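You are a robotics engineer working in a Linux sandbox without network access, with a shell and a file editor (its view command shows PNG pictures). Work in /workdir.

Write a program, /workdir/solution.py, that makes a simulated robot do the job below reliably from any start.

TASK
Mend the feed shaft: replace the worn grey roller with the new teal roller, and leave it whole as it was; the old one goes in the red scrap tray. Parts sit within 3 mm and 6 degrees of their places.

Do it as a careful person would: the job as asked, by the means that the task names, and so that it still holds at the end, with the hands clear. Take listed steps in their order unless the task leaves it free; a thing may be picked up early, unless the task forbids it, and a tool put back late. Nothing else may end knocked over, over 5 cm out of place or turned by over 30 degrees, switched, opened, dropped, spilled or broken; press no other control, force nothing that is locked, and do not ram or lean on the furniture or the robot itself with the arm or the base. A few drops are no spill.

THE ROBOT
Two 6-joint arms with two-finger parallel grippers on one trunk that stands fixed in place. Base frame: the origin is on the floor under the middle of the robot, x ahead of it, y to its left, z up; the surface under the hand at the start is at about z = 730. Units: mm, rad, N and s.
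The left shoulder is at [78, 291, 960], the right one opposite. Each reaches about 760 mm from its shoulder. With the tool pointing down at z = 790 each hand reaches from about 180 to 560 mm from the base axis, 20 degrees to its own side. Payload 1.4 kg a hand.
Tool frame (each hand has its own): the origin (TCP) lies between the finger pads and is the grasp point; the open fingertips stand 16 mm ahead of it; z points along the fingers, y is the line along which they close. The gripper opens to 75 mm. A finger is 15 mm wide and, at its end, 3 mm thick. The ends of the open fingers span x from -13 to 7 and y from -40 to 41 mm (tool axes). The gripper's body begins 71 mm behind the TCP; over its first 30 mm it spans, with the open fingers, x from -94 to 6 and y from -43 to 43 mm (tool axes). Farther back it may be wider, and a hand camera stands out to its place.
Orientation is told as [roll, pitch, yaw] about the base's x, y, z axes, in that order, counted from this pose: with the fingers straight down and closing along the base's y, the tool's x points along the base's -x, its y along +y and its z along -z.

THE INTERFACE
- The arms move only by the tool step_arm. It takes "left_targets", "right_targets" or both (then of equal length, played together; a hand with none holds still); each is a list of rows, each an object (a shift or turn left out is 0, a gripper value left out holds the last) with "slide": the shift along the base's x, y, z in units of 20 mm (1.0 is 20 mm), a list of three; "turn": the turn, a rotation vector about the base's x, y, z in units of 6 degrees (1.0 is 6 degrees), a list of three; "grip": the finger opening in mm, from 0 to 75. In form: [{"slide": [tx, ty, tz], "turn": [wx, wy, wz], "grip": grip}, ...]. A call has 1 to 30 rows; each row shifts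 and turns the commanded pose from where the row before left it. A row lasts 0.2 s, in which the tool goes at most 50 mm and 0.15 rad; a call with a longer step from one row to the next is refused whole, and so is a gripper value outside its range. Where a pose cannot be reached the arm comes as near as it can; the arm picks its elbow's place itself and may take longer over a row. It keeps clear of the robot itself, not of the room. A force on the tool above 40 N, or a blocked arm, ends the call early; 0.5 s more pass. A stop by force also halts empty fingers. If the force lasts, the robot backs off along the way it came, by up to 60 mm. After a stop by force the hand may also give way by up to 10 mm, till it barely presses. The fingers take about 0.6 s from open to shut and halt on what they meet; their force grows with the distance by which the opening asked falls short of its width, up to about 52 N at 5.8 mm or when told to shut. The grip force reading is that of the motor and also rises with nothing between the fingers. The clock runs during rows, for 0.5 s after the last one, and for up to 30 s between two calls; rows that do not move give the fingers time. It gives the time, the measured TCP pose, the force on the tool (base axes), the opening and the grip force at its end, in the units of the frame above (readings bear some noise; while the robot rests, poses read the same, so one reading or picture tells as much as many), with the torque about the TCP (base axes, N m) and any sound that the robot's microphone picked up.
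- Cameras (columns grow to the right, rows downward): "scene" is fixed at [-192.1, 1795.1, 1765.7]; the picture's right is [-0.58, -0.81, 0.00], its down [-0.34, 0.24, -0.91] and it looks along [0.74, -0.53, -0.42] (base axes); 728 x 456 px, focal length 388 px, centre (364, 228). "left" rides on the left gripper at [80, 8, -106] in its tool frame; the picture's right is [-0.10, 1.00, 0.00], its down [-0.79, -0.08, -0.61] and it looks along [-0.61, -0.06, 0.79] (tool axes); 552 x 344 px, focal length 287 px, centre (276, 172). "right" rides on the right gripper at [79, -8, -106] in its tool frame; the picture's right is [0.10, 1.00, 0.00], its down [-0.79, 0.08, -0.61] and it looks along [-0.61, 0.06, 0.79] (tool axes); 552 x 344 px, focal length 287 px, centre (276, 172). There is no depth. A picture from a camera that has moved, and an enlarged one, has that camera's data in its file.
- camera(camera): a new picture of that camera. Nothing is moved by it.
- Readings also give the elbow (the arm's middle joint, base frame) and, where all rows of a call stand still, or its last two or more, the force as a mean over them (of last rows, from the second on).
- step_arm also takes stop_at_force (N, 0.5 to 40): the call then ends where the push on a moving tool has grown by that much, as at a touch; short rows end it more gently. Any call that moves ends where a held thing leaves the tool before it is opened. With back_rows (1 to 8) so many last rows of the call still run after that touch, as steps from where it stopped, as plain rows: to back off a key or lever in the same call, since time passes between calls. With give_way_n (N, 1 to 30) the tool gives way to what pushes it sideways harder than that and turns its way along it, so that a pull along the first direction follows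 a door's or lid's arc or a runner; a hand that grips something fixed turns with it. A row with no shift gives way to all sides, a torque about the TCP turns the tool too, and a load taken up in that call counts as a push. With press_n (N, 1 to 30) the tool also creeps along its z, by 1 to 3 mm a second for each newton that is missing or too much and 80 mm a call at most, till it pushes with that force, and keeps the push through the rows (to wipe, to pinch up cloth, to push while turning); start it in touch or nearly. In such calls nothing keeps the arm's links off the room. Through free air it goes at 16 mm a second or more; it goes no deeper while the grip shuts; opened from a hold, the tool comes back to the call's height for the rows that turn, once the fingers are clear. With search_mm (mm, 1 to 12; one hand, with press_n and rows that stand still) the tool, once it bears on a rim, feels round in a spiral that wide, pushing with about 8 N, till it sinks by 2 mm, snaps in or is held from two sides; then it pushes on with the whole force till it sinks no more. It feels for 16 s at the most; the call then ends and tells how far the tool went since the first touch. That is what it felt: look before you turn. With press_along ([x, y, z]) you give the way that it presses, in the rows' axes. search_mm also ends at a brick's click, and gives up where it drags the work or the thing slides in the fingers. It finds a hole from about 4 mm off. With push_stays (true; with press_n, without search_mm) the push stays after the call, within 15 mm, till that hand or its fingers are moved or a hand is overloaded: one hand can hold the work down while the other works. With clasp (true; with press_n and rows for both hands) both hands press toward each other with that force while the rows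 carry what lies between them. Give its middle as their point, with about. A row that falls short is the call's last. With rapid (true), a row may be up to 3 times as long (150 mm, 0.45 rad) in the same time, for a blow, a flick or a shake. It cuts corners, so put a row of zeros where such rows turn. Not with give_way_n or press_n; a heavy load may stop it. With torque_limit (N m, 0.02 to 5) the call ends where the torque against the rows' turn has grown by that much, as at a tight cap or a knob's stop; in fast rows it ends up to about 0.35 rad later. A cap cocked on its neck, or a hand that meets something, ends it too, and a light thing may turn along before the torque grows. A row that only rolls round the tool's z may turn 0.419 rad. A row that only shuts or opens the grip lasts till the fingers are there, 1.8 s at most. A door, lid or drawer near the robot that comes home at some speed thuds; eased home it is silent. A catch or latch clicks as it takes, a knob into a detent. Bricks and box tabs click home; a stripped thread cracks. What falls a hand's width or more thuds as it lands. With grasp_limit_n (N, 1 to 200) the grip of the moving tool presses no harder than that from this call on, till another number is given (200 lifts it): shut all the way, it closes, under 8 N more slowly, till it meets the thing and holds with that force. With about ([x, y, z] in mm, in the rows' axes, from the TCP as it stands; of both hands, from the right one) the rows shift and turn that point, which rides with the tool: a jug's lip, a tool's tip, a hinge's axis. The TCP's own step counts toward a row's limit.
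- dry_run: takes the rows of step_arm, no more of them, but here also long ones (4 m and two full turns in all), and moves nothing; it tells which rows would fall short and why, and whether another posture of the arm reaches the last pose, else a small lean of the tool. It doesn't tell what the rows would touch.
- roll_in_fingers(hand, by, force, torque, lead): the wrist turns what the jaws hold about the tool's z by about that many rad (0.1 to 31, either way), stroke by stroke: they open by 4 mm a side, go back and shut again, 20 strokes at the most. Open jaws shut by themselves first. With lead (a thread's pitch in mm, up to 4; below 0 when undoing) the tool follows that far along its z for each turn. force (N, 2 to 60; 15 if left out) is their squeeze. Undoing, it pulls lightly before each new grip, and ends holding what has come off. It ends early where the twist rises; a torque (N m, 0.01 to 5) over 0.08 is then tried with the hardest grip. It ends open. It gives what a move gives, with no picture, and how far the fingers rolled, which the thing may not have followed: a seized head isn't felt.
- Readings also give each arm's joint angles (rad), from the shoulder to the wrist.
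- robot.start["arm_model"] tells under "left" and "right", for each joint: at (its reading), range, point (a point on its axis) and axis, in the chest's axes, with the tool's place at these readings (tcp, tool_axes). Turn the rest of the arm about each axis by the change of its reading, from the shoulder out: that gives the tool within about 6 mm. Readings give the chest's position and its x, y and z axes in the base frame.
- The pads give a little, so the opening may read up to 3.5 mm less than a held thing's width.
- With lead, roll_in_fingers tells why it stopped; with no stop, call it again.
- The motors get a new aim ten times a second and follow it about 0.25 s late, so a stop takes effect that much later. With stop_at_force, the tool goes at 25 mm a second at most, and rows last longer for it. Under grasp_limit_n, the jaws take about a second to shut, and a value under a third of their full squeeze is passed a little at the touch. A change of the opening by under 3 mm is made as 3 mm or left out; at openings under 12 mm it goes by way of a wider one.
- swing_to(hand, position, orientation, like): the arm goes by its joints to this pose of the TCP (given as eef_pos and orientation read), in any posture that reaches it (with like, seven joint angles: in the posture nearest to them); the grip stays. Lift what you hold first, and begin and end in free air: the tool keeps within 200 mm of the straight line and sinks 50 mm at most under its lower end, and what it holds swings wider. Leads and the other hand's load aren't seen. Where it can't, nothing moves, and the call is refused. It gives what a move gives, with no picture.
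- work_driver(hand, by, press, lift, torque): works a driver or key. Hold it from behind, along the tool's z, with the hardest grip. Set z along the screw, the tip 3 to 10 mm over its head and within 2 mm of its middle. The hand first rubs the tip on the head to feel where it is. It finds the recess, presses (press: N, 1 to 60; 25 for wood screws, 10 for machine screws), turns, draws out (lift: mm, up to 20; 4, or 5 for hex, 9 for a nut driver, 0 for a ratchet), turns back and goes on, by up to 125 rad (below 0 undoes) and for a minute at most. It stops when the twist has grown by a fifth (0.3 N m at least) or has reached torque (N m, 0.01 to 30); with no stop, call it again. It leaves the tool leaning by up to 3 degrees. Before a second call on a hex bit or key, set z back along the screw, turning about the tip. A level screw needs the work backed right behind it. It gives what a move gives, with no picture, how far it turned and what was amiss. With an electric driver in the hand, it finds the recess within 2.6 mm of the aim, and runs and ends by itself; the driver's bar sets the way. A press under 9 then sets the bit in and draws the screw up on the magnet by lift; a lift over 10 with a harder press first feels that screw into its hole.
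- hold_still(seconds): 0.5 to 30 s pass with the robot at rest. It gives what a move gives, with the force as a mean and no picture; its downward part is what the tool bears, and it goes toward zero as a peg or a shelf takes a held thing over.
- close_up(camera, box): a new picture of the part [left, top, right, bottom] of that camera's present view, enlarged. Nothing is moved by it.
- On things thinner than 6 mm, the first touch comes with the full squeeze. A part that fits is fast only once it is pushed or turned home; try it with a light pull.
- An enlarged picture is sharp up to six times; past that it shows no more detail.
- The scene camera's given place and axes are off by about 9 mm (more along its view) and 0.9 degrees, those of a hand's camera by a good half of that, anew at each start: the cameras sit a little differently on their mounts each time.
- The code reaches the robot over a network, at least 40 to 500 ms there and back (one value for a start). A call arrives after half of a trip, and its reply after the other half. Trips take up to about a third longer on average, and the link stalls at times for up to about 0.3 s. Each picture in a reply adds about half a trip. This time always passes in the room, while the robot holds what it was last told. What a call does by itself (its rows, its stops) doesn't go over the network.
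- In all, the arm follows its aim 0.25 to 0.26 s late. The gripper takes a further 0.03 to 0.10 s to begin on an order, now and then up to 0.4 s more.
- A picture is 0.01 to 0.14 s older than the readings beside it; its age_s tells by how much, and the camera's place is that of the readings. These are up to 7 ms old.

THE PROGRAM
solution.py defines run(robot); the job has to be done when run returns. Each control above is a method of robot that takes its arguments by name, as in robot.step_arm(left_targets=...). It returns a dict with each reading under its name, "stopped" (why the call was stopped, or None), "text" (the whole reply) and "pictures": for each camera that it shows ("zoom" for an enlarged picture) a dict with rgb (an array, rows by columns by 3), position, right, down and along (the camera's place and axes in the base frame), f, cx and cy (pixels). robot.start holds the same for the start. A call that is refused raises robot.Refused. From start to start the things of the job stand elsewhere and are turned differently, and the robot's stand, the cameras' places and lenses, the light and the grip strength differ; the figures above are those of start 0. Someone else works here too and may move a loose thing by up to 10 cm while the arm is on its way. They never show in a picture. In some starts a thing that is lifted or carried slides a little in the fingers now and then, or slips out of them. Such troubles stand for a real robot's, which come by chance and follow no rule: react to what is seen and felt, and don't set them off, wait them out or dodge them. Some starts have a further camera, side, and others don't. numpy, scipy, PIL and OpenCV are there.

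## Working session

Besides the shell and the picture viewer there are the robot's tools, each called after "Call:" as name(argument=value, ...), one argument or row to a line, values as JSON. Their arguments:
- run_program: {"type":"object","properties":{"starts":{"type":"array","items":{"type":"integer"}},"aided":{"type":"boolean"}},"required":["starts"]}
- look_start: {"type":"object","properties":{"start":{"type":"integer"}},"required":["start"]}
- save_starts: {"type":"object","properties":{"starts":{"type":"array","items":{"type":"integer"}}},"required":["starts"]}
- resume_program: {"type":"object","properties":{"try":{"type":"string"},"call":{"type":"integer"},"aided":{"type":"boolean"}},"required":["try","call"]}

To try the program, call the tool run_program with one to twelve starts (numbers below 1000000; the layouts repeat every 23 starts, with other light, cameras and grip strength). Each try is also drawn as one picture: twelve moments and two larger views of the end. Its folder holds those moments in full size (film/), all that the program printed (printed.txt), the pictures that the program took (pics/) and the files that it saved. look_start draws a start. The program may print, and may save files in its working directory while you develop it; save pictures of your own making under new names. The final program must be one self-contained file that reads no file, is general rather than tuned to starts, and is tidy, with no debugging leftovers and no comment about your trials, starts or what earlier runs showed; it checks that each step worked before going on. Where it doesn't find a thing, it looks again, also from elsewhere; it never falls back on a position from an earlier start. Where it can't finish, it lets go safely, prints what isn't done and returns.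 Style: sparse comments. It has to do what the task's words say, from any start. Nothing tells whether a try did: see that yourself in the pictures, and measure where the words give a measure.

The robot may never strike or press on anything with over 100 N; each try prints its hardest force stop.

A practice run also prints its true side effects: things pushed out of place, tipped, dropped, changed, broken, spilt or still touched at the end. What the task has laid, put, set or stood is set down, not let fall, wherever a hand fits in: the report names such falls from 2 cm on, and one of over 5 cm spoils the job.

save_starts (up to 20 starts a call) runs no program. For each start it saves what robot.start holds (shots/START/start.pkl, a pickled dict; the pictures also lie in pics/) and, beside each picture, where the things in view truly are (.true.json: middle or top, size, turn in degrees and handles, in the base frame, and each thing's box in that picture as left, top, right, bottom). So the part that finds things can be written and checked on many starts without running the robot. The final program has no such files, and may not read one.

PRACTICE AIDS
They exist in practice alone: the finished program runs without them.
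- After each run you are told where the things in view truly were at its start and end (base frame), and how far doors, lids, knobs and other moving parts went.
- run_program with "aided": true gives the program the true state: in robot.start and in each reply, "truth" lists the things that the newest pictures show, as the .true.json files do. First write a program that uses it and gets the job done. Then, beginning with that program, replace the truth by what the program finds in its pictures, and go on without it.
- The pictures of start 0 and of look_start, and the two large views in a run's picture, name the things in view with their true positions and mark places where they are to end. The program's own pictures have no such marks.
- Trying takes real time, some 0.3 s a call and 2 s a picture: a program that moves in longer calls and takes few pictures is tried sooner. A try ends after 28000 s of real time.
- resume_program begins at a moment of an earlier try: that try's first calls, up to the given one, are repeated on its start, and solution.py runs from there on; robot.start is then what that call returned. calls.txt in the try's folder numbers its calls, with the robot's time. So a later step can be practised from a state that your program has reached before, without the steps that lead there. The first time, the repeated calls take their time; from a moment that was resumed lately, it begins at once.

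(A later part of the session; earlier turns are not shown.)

```bash
cd /workdir && ls && wc -l src/* && cat src/a_base.py src/b_shapes.py
```

```text
build.sh
devlib.py
devlib_old.py
exp.py
exp_main.py
explib.py
fake.py
kin.py
lib.py
mont.py
pics
rp.py
rp_old.py
runs
shots
solution.py
src
start0
v
vis0.py
  161 src/a_base.py
  205 src/b_shapes.py
  364 src/c_sight.py
  222 src/d_hand.py
  216 src/e_cell.py
  216 src/f_plan.py
  354 src/g_job.py
 1738 total
"""Replace the worn roller of the feed shaft and put the shaft together again.

World frame: the robot's base frame, with each arm's joint errors calibrated out by sight.
A part's frame has its origin at the middle of its lower end, z along its axis and x toward its flat.
"""
from collections import namedtuple
from copy import copy
from dataclasses import dataclass
from functools import cached_property, lru_cache, partial
from itertools import combinations, islice, product

import cv2
import numpy as np
from scipy.optimize import least_squares
from scipy.spatial import ConvexHull, KDTree
from scipy.spatial.transform import Rotation

TABLE = 730.0
UP = np.array([0.0, 0.0, 1.0])
CAMERA, WRIST = np.array([80, 0, -106]), np.array([0, 0, -210])  # in tool axes
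JOINTS = [0, 1, 3, 4, 5, 6]
JOINT_STIFFNESS = np.array([300, 300, 300, 22, 22, 22.0])  # N m / rad
rad = np.radians


class Trouble(Exception):
    pass


def norm(v):
    return np.sqrt(np.square(v).sum(-1))


def unit(v):
    return v / np.maximum(norm(v), 1e-9)[..., None]


def wrap(angle):
    return (angle + np.pi) % (2 * np.pi) - np.pi


def heading(angle):
    return np.array([np.cos(angle), np.sin(angle), 0.0])


def bearing(v):
    return np.arctan2(v[1], v[0])


def spin(vector):
    return cv2.Rodrigues(np.asarray(vector, float))[0]


def spin_of(matrix):
    return Rotation.from_matrix(matrix).as_rotvec()


def swing(a, b):
    """The smallest rotation that takes direction a to direction b."""
    axis = np.cross(a, b)
    return spin(unit(axis) * np.arctan2(norm(axis), a @ b))


def attitude(yaw, pitch, roll=0.0):
    """Tool axes with the fingers leaning from straight down toward yaw, then rolled about themselves."""
    return spin(UP * yaw) @ spin([0, -pitch, 0]) @ np.diag([-1.0, 1, -1]) @ spin(UP * roll)


class Pose:
    def __init__(self, p=(0, 0, 0), R=np.eye(3)):
        self.p, self.R = np.array(p, float), np.array(R, float)

    def __call__(self, points):
        return np.asarray(points, float) @ self.R.T + self.p

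    def __mul__(self, other):
        return Pose(self(other.p), self.R @ other.R)

    def __add__(self, shift):
        return Pose(self.p + shift, self.R)

    def __sub__(self, shift):
        return Pose(self.p - shift, self.R)

    @property
    def inv(self):
        return Pose(-self.p @ self.R, self.R.T)

    @property
    def axis(self):
        return self.R[:, 2]

    @property
    def yaw(self):
        return bearing(swing(self.axis, UP) @ self.R[:, 0])

    def nudged(self, x):
        """Shifted by x[:3] and turned by x[3:], both in its own axes."""
        return self * Pose(x[:3], spin(x[3:]))

    def toward(self, other, share):
        return Pose(self.p + share * (other.p - self.p), spin(share * spin_of(other.R @ self.R.T)) @ self.R)


def alike(a, b, distance, angle):
    return norm(a.p - b.p) < distance and np.trace(a.R.T @ b.R) > 1 + 2 * np.cos(angle)


def upright(p, yaw=0.0):
    return Pose(p, spin(UP * yaw))


class Arm:
    def __init__(self, model, chest):
        self.at = np.array(model["at"])[JOINTS]
        self.low, self.high = np.array(model["range"])[JOINTS].T
        self.points = chest(model["point"])[JOINTS]
        self.axes = unit(np.array(model["axis"])[JOINTS] @ chest.R.T)
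        self.tool = chest * Pose(model["tcp"], Rotation.from_matrix(np.array(model["tool_axes"]).T).as_matrix())
        self.missed = []

    def forward(self, q):
        """The tool's pose and its Jacobian."""
        link, points, axes = Pose(), [], []
        for point, axis, angle in zip(self.points, self.axes, q - self.at):
            points.append(link(point))
            axes.append(link.R @ axis)
            turn = spin(axis * angle)
            link = link * Pose(point - turn @ point, turn)
        tool = link * self.tool
        return tool, np.hstack([np.cross(axes, tool.p - points), axes]).T

    def inverse(self, goal):
        """Joint angles for a pose, and by how much they miss it."""
        q = self.at.copy()
        q[0] += self.axes[0][2] * wrap(bearing(goal.p - self.points[0]) - bearing(self.points[3] - self.points[0]))
        q[3:] = 0.7, np.pi / 2, 0
        weight = np.array([1, 1, 1, 200, 200, 200])
        for _ in range(30):
            tool, jacobian = self.forward(q)
            miss = weight * np.r_[goal.p - tool.p, spin_of(goal.R @ tool.R.T)]
            if norm(miss) < 0.02:
                break
            jacobian = jacobian * weight[:, None]
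            step = np.linalg.solve(jacobian.T @ jacobian + 20 * np.eye(6), jacobian.T @ miss)
            q = np.clip(q + step * min(1, 0.5 / np.abs(step).max()), self.low, self.high)
        return q, norm(miss)

    def meets_body(self, goal, margin=0):
        camera, wrist = goal([CAMERA, WRIST])
        return (camera[0] < 205 + margin and camera[2] < 900 + margin or goal.p[0] < 230 + margin and goal.p[2] < 870
                or norm((camera - self.points[0])[:2]) < 115 + margin and camera[2] < 1020 or wrist[0] < 110 + margin)

    def reaches(self, goal, margin=0.1):
        if (self.meets_body(goal, 200 * margin) or norm((goal(WRIST) - self.points[0])[:2]) > 530
                or any(alike(goal, pose, 40, 0.25) for pose in self.missed)):
            return False
        q, miss = self.inverse(goal)
        return miss < 1 and min((q - self.low).min(), (self.high - q).min()) > margin


# edges names the outlines to rely on: s sides, b bottom, t top, n near rim of an end, c corners of the flat, o a bore's mouth
Solid = namedtuple("Solid", "radius low high edges colour bevels flat", defaults=(None, (0, 0), np.inf))
ROUND_BORE, KEYED_BORE = Solid(4.3, 0, 0, "o"), Solid(4.3, 0, 0, "o", flat=3.3)


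@dataclass(eq=False)
class Part:
    name: str
    solids: list
    seat: float  # height of its lower end above the table when on the shaft
    hold: float  # height of the fingertips on it
    pitch: float = rad(30)
    reversible: bool = True

    def __post_init__(self):
        self.body = self.solids[0]
        self.colour = next(solid.colour for solid in self.solids if solid.colour)
        self.length = max(solid.high for solid in self.solids)
        self.middle = UP * self.length / 2
        self.flatted = self.body.flat < self.body.radius
        self.keyed = any(solid.flat < solid.radius for solid in self.solids)

    @cached_property
    def corners(self):
        return np.vstack([section(solid)[0][::5] + z * UP for solid in self.solids for z in (solid.low, solid.high)])

    def resting(self, point, axes):
        """Its pose when it touches a level surface with its middle above a point of it."""
        return Pose(point - np.r_[(axes @ self.middle)[:2], (self.corners @ axes[2]).min()], axes)

    def rests(self):
        """The ways in which it can be turned when it lies still."""
        turns = [spin(UP * yaw) for yaw in rad(np.arange(0, 360, 15))]
        ends = [np.eye(3)] + [spin([np.pi, 0, 0])] * (not self.reversible)
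        sides = [spin([0, -np.pi / 2, 0])] + [spin([0, np.pi / 2, 0])] * self.flatted
        return (turns if self.flatted else ends) + [turn @ side for side in sides for turn in turns]


def bored(solids, bore):
    return solids + [bore, bore._replace(low=solids[-1].high, high=solids[-1].high)]


def roller(name, colour):
    solids = [Solid(18, 0.5, 29.5, "sbtnc", colour, flat=10), Solid(8.4, 29.5, 30, "t", None, (0, 0.4))]
    return Part(name, bored(solids, KEYED_BORE), 30, 11, rad(36))


WORN, NEW = roller("worn grey roller", "grey"), roller("new teal roller", "teal")
SPACER = Part("spacer", bored([Solid(7.5, 0, 16, "sbt", "yellow", (0.3, 0.5))], ROUND_BORE), 60, 4)
FEED = Part("feed roller", bored([Solid(12, 0.7, 25.3, "sbt", "black", (0.9, 0.9)),
                                  Solid(8, 25.3, 26, "tn", None, (0, 0.4))], ROUND_BORE), 76, 8)
GEAR = Part("gear", bored([Solid(16.9, 0, 8, "s"), Solid(8, 8, 14, "stn", "grey", (0, 0.4))], KEYED_BORE),
            102, 2, reversible=False)
CAP = Part("cap", [Solid(8.5, 0, 14, "sbt", "blue", (0.3, 2)), ROUND_BORE], 117, 3, reversible=False)
MENDED = [NEW, SPACER, FEED, GEAR, CAP]

BOARD, BASE_TOP, SHAFT_TOP = 9.0, 18.0, 124.0
STAND = [Solid(45, 2, BASE_TOP, "st", "dark", (0, 2.5)), Solid(11, BASE_TOP, 20, ""), Solid(7.5, 20, 30, "")]

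# a finger's corners as (x, thickness, z) in tool axes
FINGER_EDGES = [[(5.3, 0, 16), (-5.4, 0, 16), (-19.5, 0, -0.6), (-34.3, 0, -26.2)],
                [(5.3, 0, 16), (5.7, 2.66, 16), (5.85, 7.57, -11.5), (5.8, 19.1, -38.6)]]
FINGER_BLOCKS = [[(6, 3, 16), (-6, 3, 16), (-20, 5, 0), (6, 8, -12), (-38, 14, -27), (6, 15, -27)],
                 [(-38, 14, -27), (6, 15, -27), (-95, 20, -49), (6, 38, -52), (-95, 38, -60)]]
TIP = np.array([5.5, 0, 16])
CAMERA_BLOCK = [(x, y, z) for x, z in ((0, -100), (0, -130), (96, -88), (96, -124)) for y in (-24, 24)]
PALM = [(x, y, z) for x in (-95, 8) for y in (-45, 45) for z in (-100, -54)]


def assembly(parts):
    """The stand with these parts on its shaft."""
    solids = [s._replace(low=s.low + part.seat, high=s.high + part.seat)
              for part in parts for s in part.solids if s.edges != "o"]
    bare = solids[-1].high if solids else STAND[-1].high
    return STAND + solids + [Solid(4, bare, SHAFT_TOP - 1.5, "st", flat=3)] * (bare < SHAFT_TOP)


def unkeyed(solids):
    """The same solids without the outlines that depend on their turn."""
    return [solid._replace(edges="") if solid.flat < solid.radius else solid for solid in solids]


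@lru_cache(None)
def section(solid):
    """Points round a solid's cross-section and the outward normals there."""
    corner = np.arccos(min(solid.flat / solid.radius, 1))
    angle = np.linspace(corner, 2 * np.pi - corner, 180)
    normals = np.c_[np.cos(angle), np.sin(angle), 0 * angle]
    rim = solid.radius * normals
    if corner:
        rim = np.vstack([rim, np.linspace(rim[-1], rim[0], 70)])
        normals = np.vstack([normals, np.tile([1.0, 0, 0], (70, 1))])
    return rim, normals


def solid_edges(solid, eye, step):
    rim, normals = section(solid)
    along = normals[:, [1, 0, 2]] * [-1, 1, 0]
    ahead = ((eye - rim) * normals).sum(1)
    facing = ahead > 0
    turning = facing != np.roll(facing, 1)
    usable = np.arange(len(rim)) % max(1, round(step * 29 / solid.radius)) == 0
    if solid.edges == "o":
        out = UP if solid.high else -UP
        above = eye @ out - solid.high
        usable &= above > 0.2 * norm(eye)
        key = norm(rim) < solid.radius - 0.01
        mouth, sunk = usable & ~key, usable & (key | (above > ahead))
        points = np.vstack([(rim + 0.7 * normals)[mouth], (rim - 0.7 * out)[sunk]]) + solid.high * UP
        return points, np.vstack([along[mouth], along[sunk]])
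    usable[(np.flatnonzero(turning)[:, None] + np.arange(-4, 4)) % len(rim)] = False
    lines = turning & ("s" in solid.edges)
    if "c" in solid.edges:
        lines[[0, 180]] |= facing[[0, 180]]
    low, high = solid.low + solid.bevels[0] + 0.7, solid.high - solid.bevels[1] - 0.7
    points = [(rim[lines, None] + np.arange(low, high, step)[:, None] * UP).reshape(-1, 3)]
    tangents = [np.tile(UP, (len(points[0]), 1))]
    for mark, height, sign, bevel in zip("bt", (solid.low, solid.high), (-1, 1), solid.bevels):
        above = sign * (eye[2] - height)
        keep = usable & (mark in solid.edges) & ((facing != (above > 0)) | (above > 0) & ("n" in solid.edges))
        inner = ((ahead + above > 0) != (above > 0))[:, None]
        points.append((rim + height * UP - bevel * np.where(inner, normals, sign * UP))[keep])
        tangents.append(along[keep])
    return np.vstack(points), np.vstack(tangents)


def in_sight(points, eye, solid, solids):
    """Which points of one solid the others leave visible."""
    others = [other[:3] for other in solids if other is not solid and "o" not in (solid.edges, other.edges)]
    radius, low, high = np.reshape(others, (-1, 3)).T[..., None]
    way = eye - points
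    ends = (np.array([low + 0.3, high - 0.3]) - points[:, 2]) / (way[:, 2] + 1e-9)
    first, last = np.maximum(ends.min(0), 0), ends.max(0)
    nearest = -(points * way)[:, :2].sum(1) / (way[:, :2] ** 2).sum(1)
    at = points[:, :2] + np.clip(nearest, first, np.maximum(first, last))[..., None] * way[:, :2]
    return ~((last > first) & (norm(at) < radius + 0.5)).any(0)


def outline(solids, eye, step):
    """Points on the visible edges of stacked cylinders, and the tangents there."""
    points, tangents = [np.zeros((0, 3))], [np.zeros((0, 3))]
    for solid in solids:
        if solid.edges:
            marks, along = solid_edges(solid, eye, step)
            seen = in_sight(marks, eye, solid, solids)
            points.append(marks[seen])
            tangents.append(along[seen])
    return np.vstack(points), np.vstack(tangents)


def patches(solids, eye):
    """For each coloured solid, its colour and visible points on its surface."""
    for solid in solids:
        if solid.colour:
            radius = min(solid.radius, solid.flat)
            ring = radius * np.array([heading(bearing(eye) + a) for a in (-0.6, 0, 0.6, -1.6, 1.6)])
            points = np.vstack([ring[:3] + UP * (solid.low + k * (solid.high - solid.low)) for k in (0.3, 0.7)]
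                               + [0.85 * ring + UP * solid.high])
            points = points[in_sight(points, eye, solid, solids)]
            if len(points):
                yield solid.colour, points


def finger_outline(gap, eye, step):
    points, tangents = [], []
    for side in (-1, 1):
        for corners in FINGER_EDGES[int(side * eye[1] > gap / 2 - 8):]:
            corners = (np.array(corners) + [0, gap / 2, 0]) * [1, side, 1]
            for a, b in zip(corners, corners[1:]):
                share = np.linspace(0.15, 0.85, 2 + int(norm(b - a) / 3))[:, None]
                points.append(a + share * (b - a))
                tangents.append(unit(b - a) + 0 * share)
    return np.vstack(points), np.vstack(tangents)


def gripper_corners(gap):
    blocks = [np.array(CAMERA_BLOCK), np.array(PALM) * [1, 1 + gap / 112, 1]]
    for block in map(np.array, FINGER_BLOCKS):
        block = np.vstack([block, block * [1, 0, 1]]) + [0, gap / 2, 0]
        blocks += [block, block * [1, -1, 1]]
    return blocks


def gripper_blocks(pose, gap):
    """The gripper as convex blocks, its camera first, each given by its bounding planes."""
    return [ConvexHull(pose(block)).equations for block in gripper_corners(gap)]


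@lru_cache(None)
def gripper_points(gap):
    points = [a + share * (b - a) for block in gripper_corners(gap) for a, b in combinations(block, 2)
              for share in np.linspace(0, 1, 2 + int(norm(b - a) / 15))]
    return np.array(points)


def tip_at(point, yaw, pitch):
    """The tool pose that puts the lowest corners of the fingers on either side of a point."""
    axes = attitude(yaw, pitch)
    return Pose(point - axes @ TIP, axes)


def looking_at(point, distance, yaw, pitch, ahead):
    """The tool pose whose camera has a point at that distance, and at an angle ahead of where the fingers point."""
    axes = attitude(yaw, pitch)
    return Pose(point - distance * attitude(yaw, pitch + ahead)[:, 2] - axes @ CAMERA, axes)
```

```bash
cd /workdir && cat src/c_sight.py
```

```text
HUES = {"red": (3, 12, 0.6), "yellow": (39, 14, 0.56), "teal": (168, 25, 0.35), "blue": (225, 18, 0.45)}


class View:
    """A picture with the place of its camera and the grippers that may hide things in it."""

    def __init__(self, picture, camera, blocks=()):
        self.rgb = picture["rgb"]
        self.size = np.array(self.rgb.shape[1::-1])
        self.focal = picture["f"]
        self.centre = np.array([picture["cx"], picture["cy"]]) - 0.5
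        self.camera, self.blocks = camera, blocks
        self.smooth = cv2.GaussianBlur(np.float32(self.rgb), (0, 0), 0.8)

    def project(self, points):
        local = (points - self.camera.p) @ self.camera.R
        return self.centre + self.focal * local[..., :2] / np.maximum(local[..., 2:], 1)

    def ray(self, pixels):
        flat = (np.asarray(pixels, float) - self.centre) / self.focal
        return unit(np.concatenate([flat, np.ones_like(flat[..., :1])], -1) @ self.camera.R.T)

    def at_height(self, pixels, height):
        ray = self.ray(pixels)
        return self.camera.p + ray * (height - self.camera.p[2]) / np.minimum(ray[..., 2:], -1e-3)

    def grain(self, point):
        """Millimetres to a pixel at a point."""
        return (point - self.camera.p) @ self.camera.axis / self.focal

    def shows(self, points, margin=0.4):
        pixels = self.project(points)
        seen = ((pixels > 3) & (pixels < self.size - 4)).all(-1)
        for planes in self.blocks:
            near = planes[:, :3] @ self.camera.p + planes[:, 3] - margin
            far = points[seen] @ planes[:, :3].T + (planes[:, 3] - margin)
            if ((near > 0) & (far > 0)).any(-1).all():
                continue
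            cross = near / (near - far + 1e-9)
            enter, leave = np.where(far < near, cross, 0).max(-1), np.where(far > near, cross, 1).min(-1)
            seen[seen] = np.maximum(enter, 0) >= np.minimum(leave, 1)
        return seen

    def sample(self, image, pixels):
        rows = pixels.reshape(len(pixels), -1, 2).astype(np.float32)
        values = cv2.remap(image, rows, None, cv2.INTER_LINEAR, borderMode=cv2.BORDER_REPLICATE)
        return values.reshape(pixels.shape[:-1] + image.shape[2:])

    @cached_property
    def light(self):
        return 255 * (self.smooth / 255) ** 1.8

    @cached_property
    def slopes(self):
        """Edge strength from 0 to 255 across each of eight directions."""
        image = cv2.GaussianBlur(16 * np.sqrt(np.float32(self.rgb) + 5), (0, 0), 1.5)
        dx, dy = cv2.Sobel(image, -1, 1, 0) / 8, cv2.Sobel(image, -1, 0, 1) / 8
        ways = np.float32(np.arange(8) * np.pi / 8)
        across = np.array([np.sqrt(cv2.transform((dx * np.cos(a) + dy * np.sin(a)) ** 2, np.ones((1, 3)))) for a in ways])
        strength = np.maximum(across - np.roll(across, 4, 0), 0)
        return np.pad(np.uint8(255 * strength / (strength + 5)), ((0, 0), (1, 1), (1, 1)))

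    @cached_property
    def colours(self):
        hue, strength, value = cv2.split(cv2.cvtColor(self.smooth, cv2.COLOR_RGB2HSV))
        masks = {name: (np.abs((hue - middle + 180) % 360 - 180) < width) & (strength > least) & (value > 18)
                 for name, (middle, width, least) in HUES.items()}
        bright = np.percentile(value, 85)
        masks.update(black=value < 12 + 0.2 * bright, grey=strength < 0.4,
                     dark=(value < 25 + 0.5 * bright) & ((strength < 0.3) | (np.abs(hue - 225) < 50)))
        return {name: np.uint8(mask) for name, mask in masks.items()}

    @cached_property
    def oddness(self):
        """How much each pixel stands out from the surface round it, from 0 to 1."""
        around = cv2.medianBlur(np.ascontiguousarray(self.rgb, np.uint8), 71)
        return np.tanh(2 * norm(np.log((self.smooth + 12) / (around + 12.0)))).astype(np.float32)

    def shifted(self, shift):
        view = copy(self)
        view.camera = self.camera + shift
        view.blocks = [np.c_[planes[:, :3], planes[:, 3] - planes[:, :3] @ shift] for planes in self.blocks]
        return view

    def normals(self, points, tangents):
        return unit(self.project(points + 0.1 * tangents) - self.project(points))[:, ::-1] * [-1, 1]

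    def edges(self, points, tangents, reach):
        """Where the picture's edges lie next to predicted ones: pixels, normals and how clear they are."""
        pixels, normals = self.project(points), self.normals(points, tangents)
        steps = np.arange(-reach - 1, reach + 1.01, 0.5)
        line = pixels[:, None] + steps[:, None] * normals[:, None]
        beside = 2 * normals[:, None, ::-1] * [-1, 1]
        light = sum(self.sample(self.light, line + k * beside) for k in (-1, 0, 1)) / 3
        slope, steps = norm(light[:, 2:] - light[:, :-2]), steps[1:-1]
        best = np.argmax(slope * np.exp(-0.8 * (steps / reach) ** 2), 1).clip(1, len(steps) - 2)
        before, peak, after = (slope[np.arange(len(best)), best + k] for k in (-1, 0, 1))
        offset = steps[best] + 0.5 * np.clip((before - after) / np.minimum(before - 2 * peak + after, -1e-6) / 2, -1, 1)
        level = light[np.arange(len(best)), best + 1].mean(-1)
        return pixels + offset[:, None] * normals, normals, peak ** 2 / (peak ** 2 + 2 + 0.5 * level)


def seen_edges(view, shape, pose, step):
    eye = pose.inv(view.camera.p)
    points, tangents = shape(eye, step) if callable(shape) else outline(shape, eye, step)
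    seen = view.shows(pose(points))
    return points[seen], tangents[seen], seen.sum() / max(len(seen), 1)


def match(view, shape, pose, shifts=np.zeros((1, 3))):
    """How well the outline lies on the picture's edges for each shift of the pose."""
    points, tangents, _ = seen_edges(view, shape, pose, 5 * view.grain(pose.p))
    if len(points) < 6:
        return np.zeros(len(shifts))
    points = pose(points)
    normals = view.normals(points, tangents @ pose.R.T)
    way = np.round(np.arctan2(normals[:, 1], normals[:, 0]) * 8 / np.pi).astype(int) % 8
    local, scores = np.float32(view.camera.inv(points).T[:, None]), []
    (column, row), rows = (view.centre + 1).tolist(), int(view.size[1]) + 2
    for some in np.array_split(np.float32(shifts @ view.camera.R), 1 + len(shifts) // 400):
        x, y, z = local + some.T[..., None]
        scale = float(view.focal) / np.maximum(z, 1)
        y = np.clip(y * scale + row, 0, rows - 1) + np.float32(way * rows)
        scores.append(cv2.remap(view.slopes.reshape(8 * rows, -1), x * scale + column, y, cv2.INTER_NEAREST).mean(1))
    return np.concatenate(scores) / 255


def grid(*spans):
    """All combinations of values from -reach to reach, for each (reach, step)."""
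    axes = [np.arange(-int(reach / step), int(reach / step) + 1) * step for reach, step in spans]
    return np.stack(np.meshgrid(*axes, indexing="ij"), -1).reshape(-1, len(axes))


def hunt(view, shape, pose, reach, lean=0.0, middle=0.0):
    """The best match within reach of the pose, leaning by up to lean about a point at height middle."""
    pivot = pose(UP * middle)
    sight = swing(view.camera.axis, unit(pivot - view.camera.p)) @ view.camera.R
    step = 2 * view.grain(pivot)
    shifts = grid((reach, step), (reach, step), (min(reach, 14), 0.035 * norm(pivot - view.camera.p))) @ sight.T
    best = (-1, pose)
    for turn in grid((lean, 0.06), (0, 1), (lean, 0.03)) @ sight.T:
        leaning = Pose(pivot, spin(turn) @ pose.R) * Pose(-UP * middle)
        scores = match(view, shape, leaning, shifts)
        if scores.max() > best[0]:
            best = scores.max(), leaning + shifts[scores.argmax()]
    return best[1]


Fit = namedtuple("Fit", "pose quality share count")


def fit(views, shape, pose, spread, reaches=(6, 4, 3, 2.5), prior=None, hinge=np.zeros(3)):
    """Refines a pose on the edges.

    spread is its doubt about the prior as (level, height, lean, turn); about the hinge it may swing freely.
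    """
    prior = pose if prior is None else prior
    doubts = np.vstack([np.diag(np.array(spread, float)[[0, 0, 1, 2, 2, 3]]), np.r_[0, 0, 0, 0.15 * hinge]])
    doubts = doubts @ np.kron(np.eye(2), prior.R)
    stiffness = np.linalg.inv(doubts.T @ doubts)
    for reach in reaches:
        marks, shares = [], []
        for view in views:
            points, tangents, share = seen_edges(view, shape, pose, 3 * view.grain(pose.p))
            shares.append(share)
            if len(points):
                marks.append((view, points, *view.edges(pose(points), tangents @ pose.R.T, reach)))
        if not marks:
            return Fit(pose, 0.0, 0.0, 0)
        clear = np.concatenate([mark[4] for mark in marks])
        for _ in range(3):
            misses, slopes = [], []
            for view, points, pixels, normals, _ in marks:
                local = (view.camera.inv * pose)(points)
                pull = np.c_[normals, -(normals * local[:, :2]).sum(1) / local[:, 2]] * view.focal / local[:, 2:]
                pull = pull @ view.camera.R.T @ pose.R
                misses.append(((view.project(pose(points)) - pixels) * normals).sum(1))
                slopes.append(np.c_[pull, np.cross(points, pull)])
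            miss, slope = np.concatenate(misses), np.vstack(slopes)
            weighted = slope.T * clear / (1 + (3.5 * miss / reach) ** 2) ** 2
            away = prior.inv * pose
            pose = pose.nudged(-np.linalg.solve(weighted @ slope + stiffness,
                                                weighted @ miss + stiffness @ np.r_[away.p, spin_of(away.R)]))
    return Fit(pose, np.mean((np.abs(miss) < 1) & (clear > 0.3)), max(shares), len(miss))


def colour_share(view, solids, pose, shifts=np.zeros((1, 3))):
    """How much of the solids shows their colours, for each shift of the pose."""
    shares = []
    for colour, points in patches(solids, pose.inv(view.camera.p)):
        points = pose(points)
        points = points[view.shows(points)] if len(shifts) == 1 else points
        if len(points):
            shares.append(view.sample(view.colours[colour], view.project(points + shifts[:, None])).mean(1))
    return np.mean(shares, 0) if shares else np.zeros(len(shifts))


def track(view, solids, pose, reach, spread, lean=0.0):
    """The pose of a thing that is expected within reach of a pose, or None if it isn't there."""
    middle = max(solid.high for solid in solids) / 2
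    found = fit([view], solids, hunt(view, solids, pose, reach, lean, middle), spread, prior=pose)
    there = found.quality > 0.4 and found.share > 0.3 and colour_share(view, solids, found.pose)[0] > 0.55
    return found.pose if there else None


def search(views, solids, centre, reach, count=4):
    """The likeliest places within reach (x, y) of centre for a thing that stands at centre's height."""
    found = []
    for view, offset in product(views, grid((reach[0] + 30, 60), (reach[1] + 30, 60), (0, 1))):
        pose = Pose(centre + offset)
        if view.grain(pose.p) < 0.1:
            continue
        step = max(1.5, 1.3 * view.grain(pose.p))
        shifts = grid((31, step), (31, step), (0, 1))
        shifts = shifts[view.shows(pose.p + shifts + UP * solids[0].high / 2)]
        shares = colour_share(view, solids, pose, shifts) if len(shifts) > 1 else np.zeros(1)
        if shares.max() > 0.4:
            scores = shares * (0.15 + match(view, solids, pose, shifts))
            found.append((scores.max(), pose.p + shifts[scores.argmax()]))
    places = []
    for _, place in sorted(found, key=lambda item: -item[0]):
        if all(norm(place - other) > 30 for other in places):
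            places.append(place)
    return places[:count]


def likely_places(views, part, cells, weights, count=5):
    """The cells of a level grid, 3 mm apart, where the views agree that something like the part lies."""
    maps = []
    for view in views:
        signs = view.sample(view.oddness * view.colours[part.colour], view.project(cells))
        signs = cv2.GaussianBlur(signs, (0, 0), part.body.radius / 6)
        maps.append(np.ma.array(signs, mask=~view.shows(cells, margin=3)))
    maps = np.ma.array(maps)
    scores = (np.ma.median(maps, 0) * np.where(maps.count(0) > 1, 1, 0.4)).filled(0) * weights
    places = []
    while len(places) < count and scores.max() > 0.02:
        places.append(cells.reshape(-1, 3)[scores.argmax()])
        scores[norm(cells - places[-1]) < 32] = 0
    return places


def blob(view, colour, point):
    """The pixels of the patch of a colour that best combines size and nearness to a point."""
    mask = cv2.morphologyEx(view.colours[colour], cv2.MORPH_OPEN, np.ones((3, 3), np.uint8))
    count, labels, stats, centres = cv2.connectedComponentsWithStats(mask)
    if count < 2:
        return None
    away = norm(centres[1:] - view.project(point)) * view.grain(point)
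    return np.argwhere(labels == 1 + np.argmax(stats[1:, cv2.CC_STAT_AREA] / (1 + (away / 30) ** 2)))[:, ::-1]


def poses_by_silhouette(views, part, centre, count=8):
    """Poses, upright or not, whose silhouettes agree best with the part's coloured patches."""
    rim = section(part.body)[0][::5]
    corners = np.vstack([rim + UP * (z - part.length / 2) for z in (part.body.low, part.body.high)])
    leans = [spin(UP * 0)] + [spin(heading(way) * lean) for lean in rad(np.arange(10, 91, 10))
                              for way in rad(np.arange(0, 360, 15))]
    turns = [spin(UP * yaw) for yaw in rad(np.arange(0, 360, 15 if part.flatted else 360))]
    axes = np.array([lean @ turn for lean in leans for turn in turns])
    ways = np.array([heading(angle)[:2] for angle in rad(np.arange(0, 360, 15))])
    for _ in range(2):
        misses, slopes = [], []
        for view in views:
            pixels = blob(view, part.colour, centre)
            if pixels is None:
                return []
            drawn = view.project(corners @ axes.transpose(0, 2, 1) + centre)
            misses.append(((pixels @ ways.T).max(0) - (drawn @ ways.T).max(1)) * view.grain(centre))
            slopes.append(ways @ (view.project(centre + np.eye(3)) - view.project(centre)).T * view.grain(centre))
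        miss, slope = np.hstack(misses), np.vstack(slopes)
        centres = centre + miss @ np.linalg.pinv(slope).T
        order = np.argsort(np.abs(miss - (centres - centre) @ slope.T).mean(1))
        centre = centres[order[0]]
    chosen = []
    for index in order[:400]:
        if all(np.trace(axes[index].T @ axes[other]) < 2.85 for other in chosen):
            chosen.append(index)
    return [Pose(centres[index], axes[index]) * Pose(-part.middle) for index in chosen[:count]]


def agree(views, part, poses, lean):
    """Fits one pose to several views, each of which has placed the part a little differently."""
    middles = np.array([fit([view], part.solids, pose, (6, 3, 0.02, 0.1)).pose(part.middle)
                        for view, pose in zip(views, poses)])
    rays = unit(middles - [view.camera.p for view in views])
    across = np.eye(3) - rays[:, :, None] * rays[:, None]
    middle = np.linalg.solve(across.sum(0) + 0.01 * np.eye(3),
                             np.einsum("nij,nj->i", across, middles) + 0.01 * middles.mean(0))
    misses = np.einsum("nij,nj->ni", across, middle - middles)
    views = [view.shifted(miss) for view, miss in zip(views, misses)]
    found = fit(views, part.solids, Pose(middle, poses[0].R) * Pose(-part.middle), (3, 3, lean, 0.15))
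    shares = [colour_share(view, part.solids, found.pose)[0] for view in views]
    return found if norm(misses).max() < 5 and np.mean(shares) > 0.45 else None


def recognise(views, part, point):
    """The pose of a part that lies near a point in any way, or None."""
    guesses = []
    for axes in part.rests():
        poses = [hunt(view, part.solids, Pose(point, axes) * Pose(-part.middle), 20) for view in views]
        guesses.append((sum(match(view, part.solids, pose)[0] for view, pose in zip(views, poses)), poses))
    fits = [(agree(views, part, poses, 0.003), 0.25) for _, poses in sorted(guesses, key=lambda g: -g[0])[:8]]
    if part.colour != "grey":
        for pose in poses_by_silhouette(views, part, point):
            fits.append((agree(views, part, [hunt(view, part.solids, pose, 3) for view in views], 0.15), 0.33))
    fits = [(found.count * (found.quality - doubt), found.pose) for found, doubt in fits if found and found.quality > 0.42]
    return max(fits, key=lambda item: item[0])[1] if fits else None


def best_turn(views, solids, poses):
    """The turn about its axis that best fits a keyed thing, given its pose in each view."""
    turns = rad(np.arange(0, 360, 5))
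    scores = [sum(match(view, solids, pose * upright(UP * 0, turn))[0] for view, pose in zip(views, poses)) for turn in turns]
    return turns[np.argmax(scores)]


def inside(mask):
    """How many cells deep each cell lies in a mask; negative outside it."""
    depths = [cv2.distanceTransform(np.uint8(side), cv2.DIST_L2, 5) for side in (np.pad(mask, 1), ~np.pad(mask, 1))]
    return (depths[0] - depths[1])[1:-1, 1:-1]


class TableMap:
    """Where there is bare table, and where the wooden board lies."""
    REACH, STEP = (360, 520), 4
    WOOD = (0.16, -0.27)  # its red and blue against green, relative to the table's

    def __init__(self, views, stand):
        self.centre = stand.p
        shape = [2 * reach // self.STEP + 1 for reach in self.REACH]
        cells = (grid(*[(reach, self.STEP) for reach in self.REACH], (0, 1)) + stand.p).reshape(*shape, 3)
        apart = norm(cells - stand.p)
        looks, bare, wood = np.zeros([3, *shape])
        for view in views:
            steep = unit(cells - view.camera.p)[..., 2] < -0.3
            seen = view.shows(cells, margin=4) & (apart > 62) & steep
            pixels = view.project(cells)
            logs = np.log(view.sample(view.smooth, pixels) + 12)
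            tint = logs[..., ::2] - logs[..., 1:2]
            sample = tint[seen & (apart < 220) & (norm(tint) < 0.2)]
            if len(sample) > 200:
                tint -= np.median(sample, 0)
                looks += seen
                bare += seen & (norm(tint) < 0.15) & (view.sample(view.slopes.max(0)[1:-1, 1:-1], pixels) < 140)
                wood += seen & (norm(tint - self.WOOD) < 0.1)
        labels = cv2.connectedComponents(np.uint8((bare > 0.6 * looks) | (apart <= 70)), connectivity=4)[1]
        self.room = self.STEP * inside(labels == labels[shape[0] // 2, shape[1] // 2])
        self.board = self.STEP * inside(self.board_in(wood > 0.5 * looks))

    def board_in(self, mask):
        """The mask's biggest patch with its gaps filled, if it is about as big as the board."""
        mask = cv2.morphologyEx(np.uint8(mask), cv2.MORPH_OPEN, np.ones((4, 4), np.uint8))
        contours, filled = cv2.findContours(mask, cv2.RETR_EXTERNAL, cv2.CHAIN_APPROX_SIMPLE)[0], 0 * mask
        for patch in sorted(contours, key=cv2.contourArea)[-1:]:
            if 10000 < cv2.contourArea(cv2.convexHull(patch)) * self.STEP ** 2 < 42000:
                cv2.fillConvexPoly(filled, cv2.convexHull(patch), 1)
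        return filled > 0

    def at(self, points):
        """How far points lie inside the bare table and inside the board."""
        index = np.round(((points - self.centre)[..., :2] + self.REACH) / self.STEP).astype(int)
        index = tuple(np.clip(index, 0, np.array(self.room.shape) - 1).T)
        return self.room[index], self.board[index]
```

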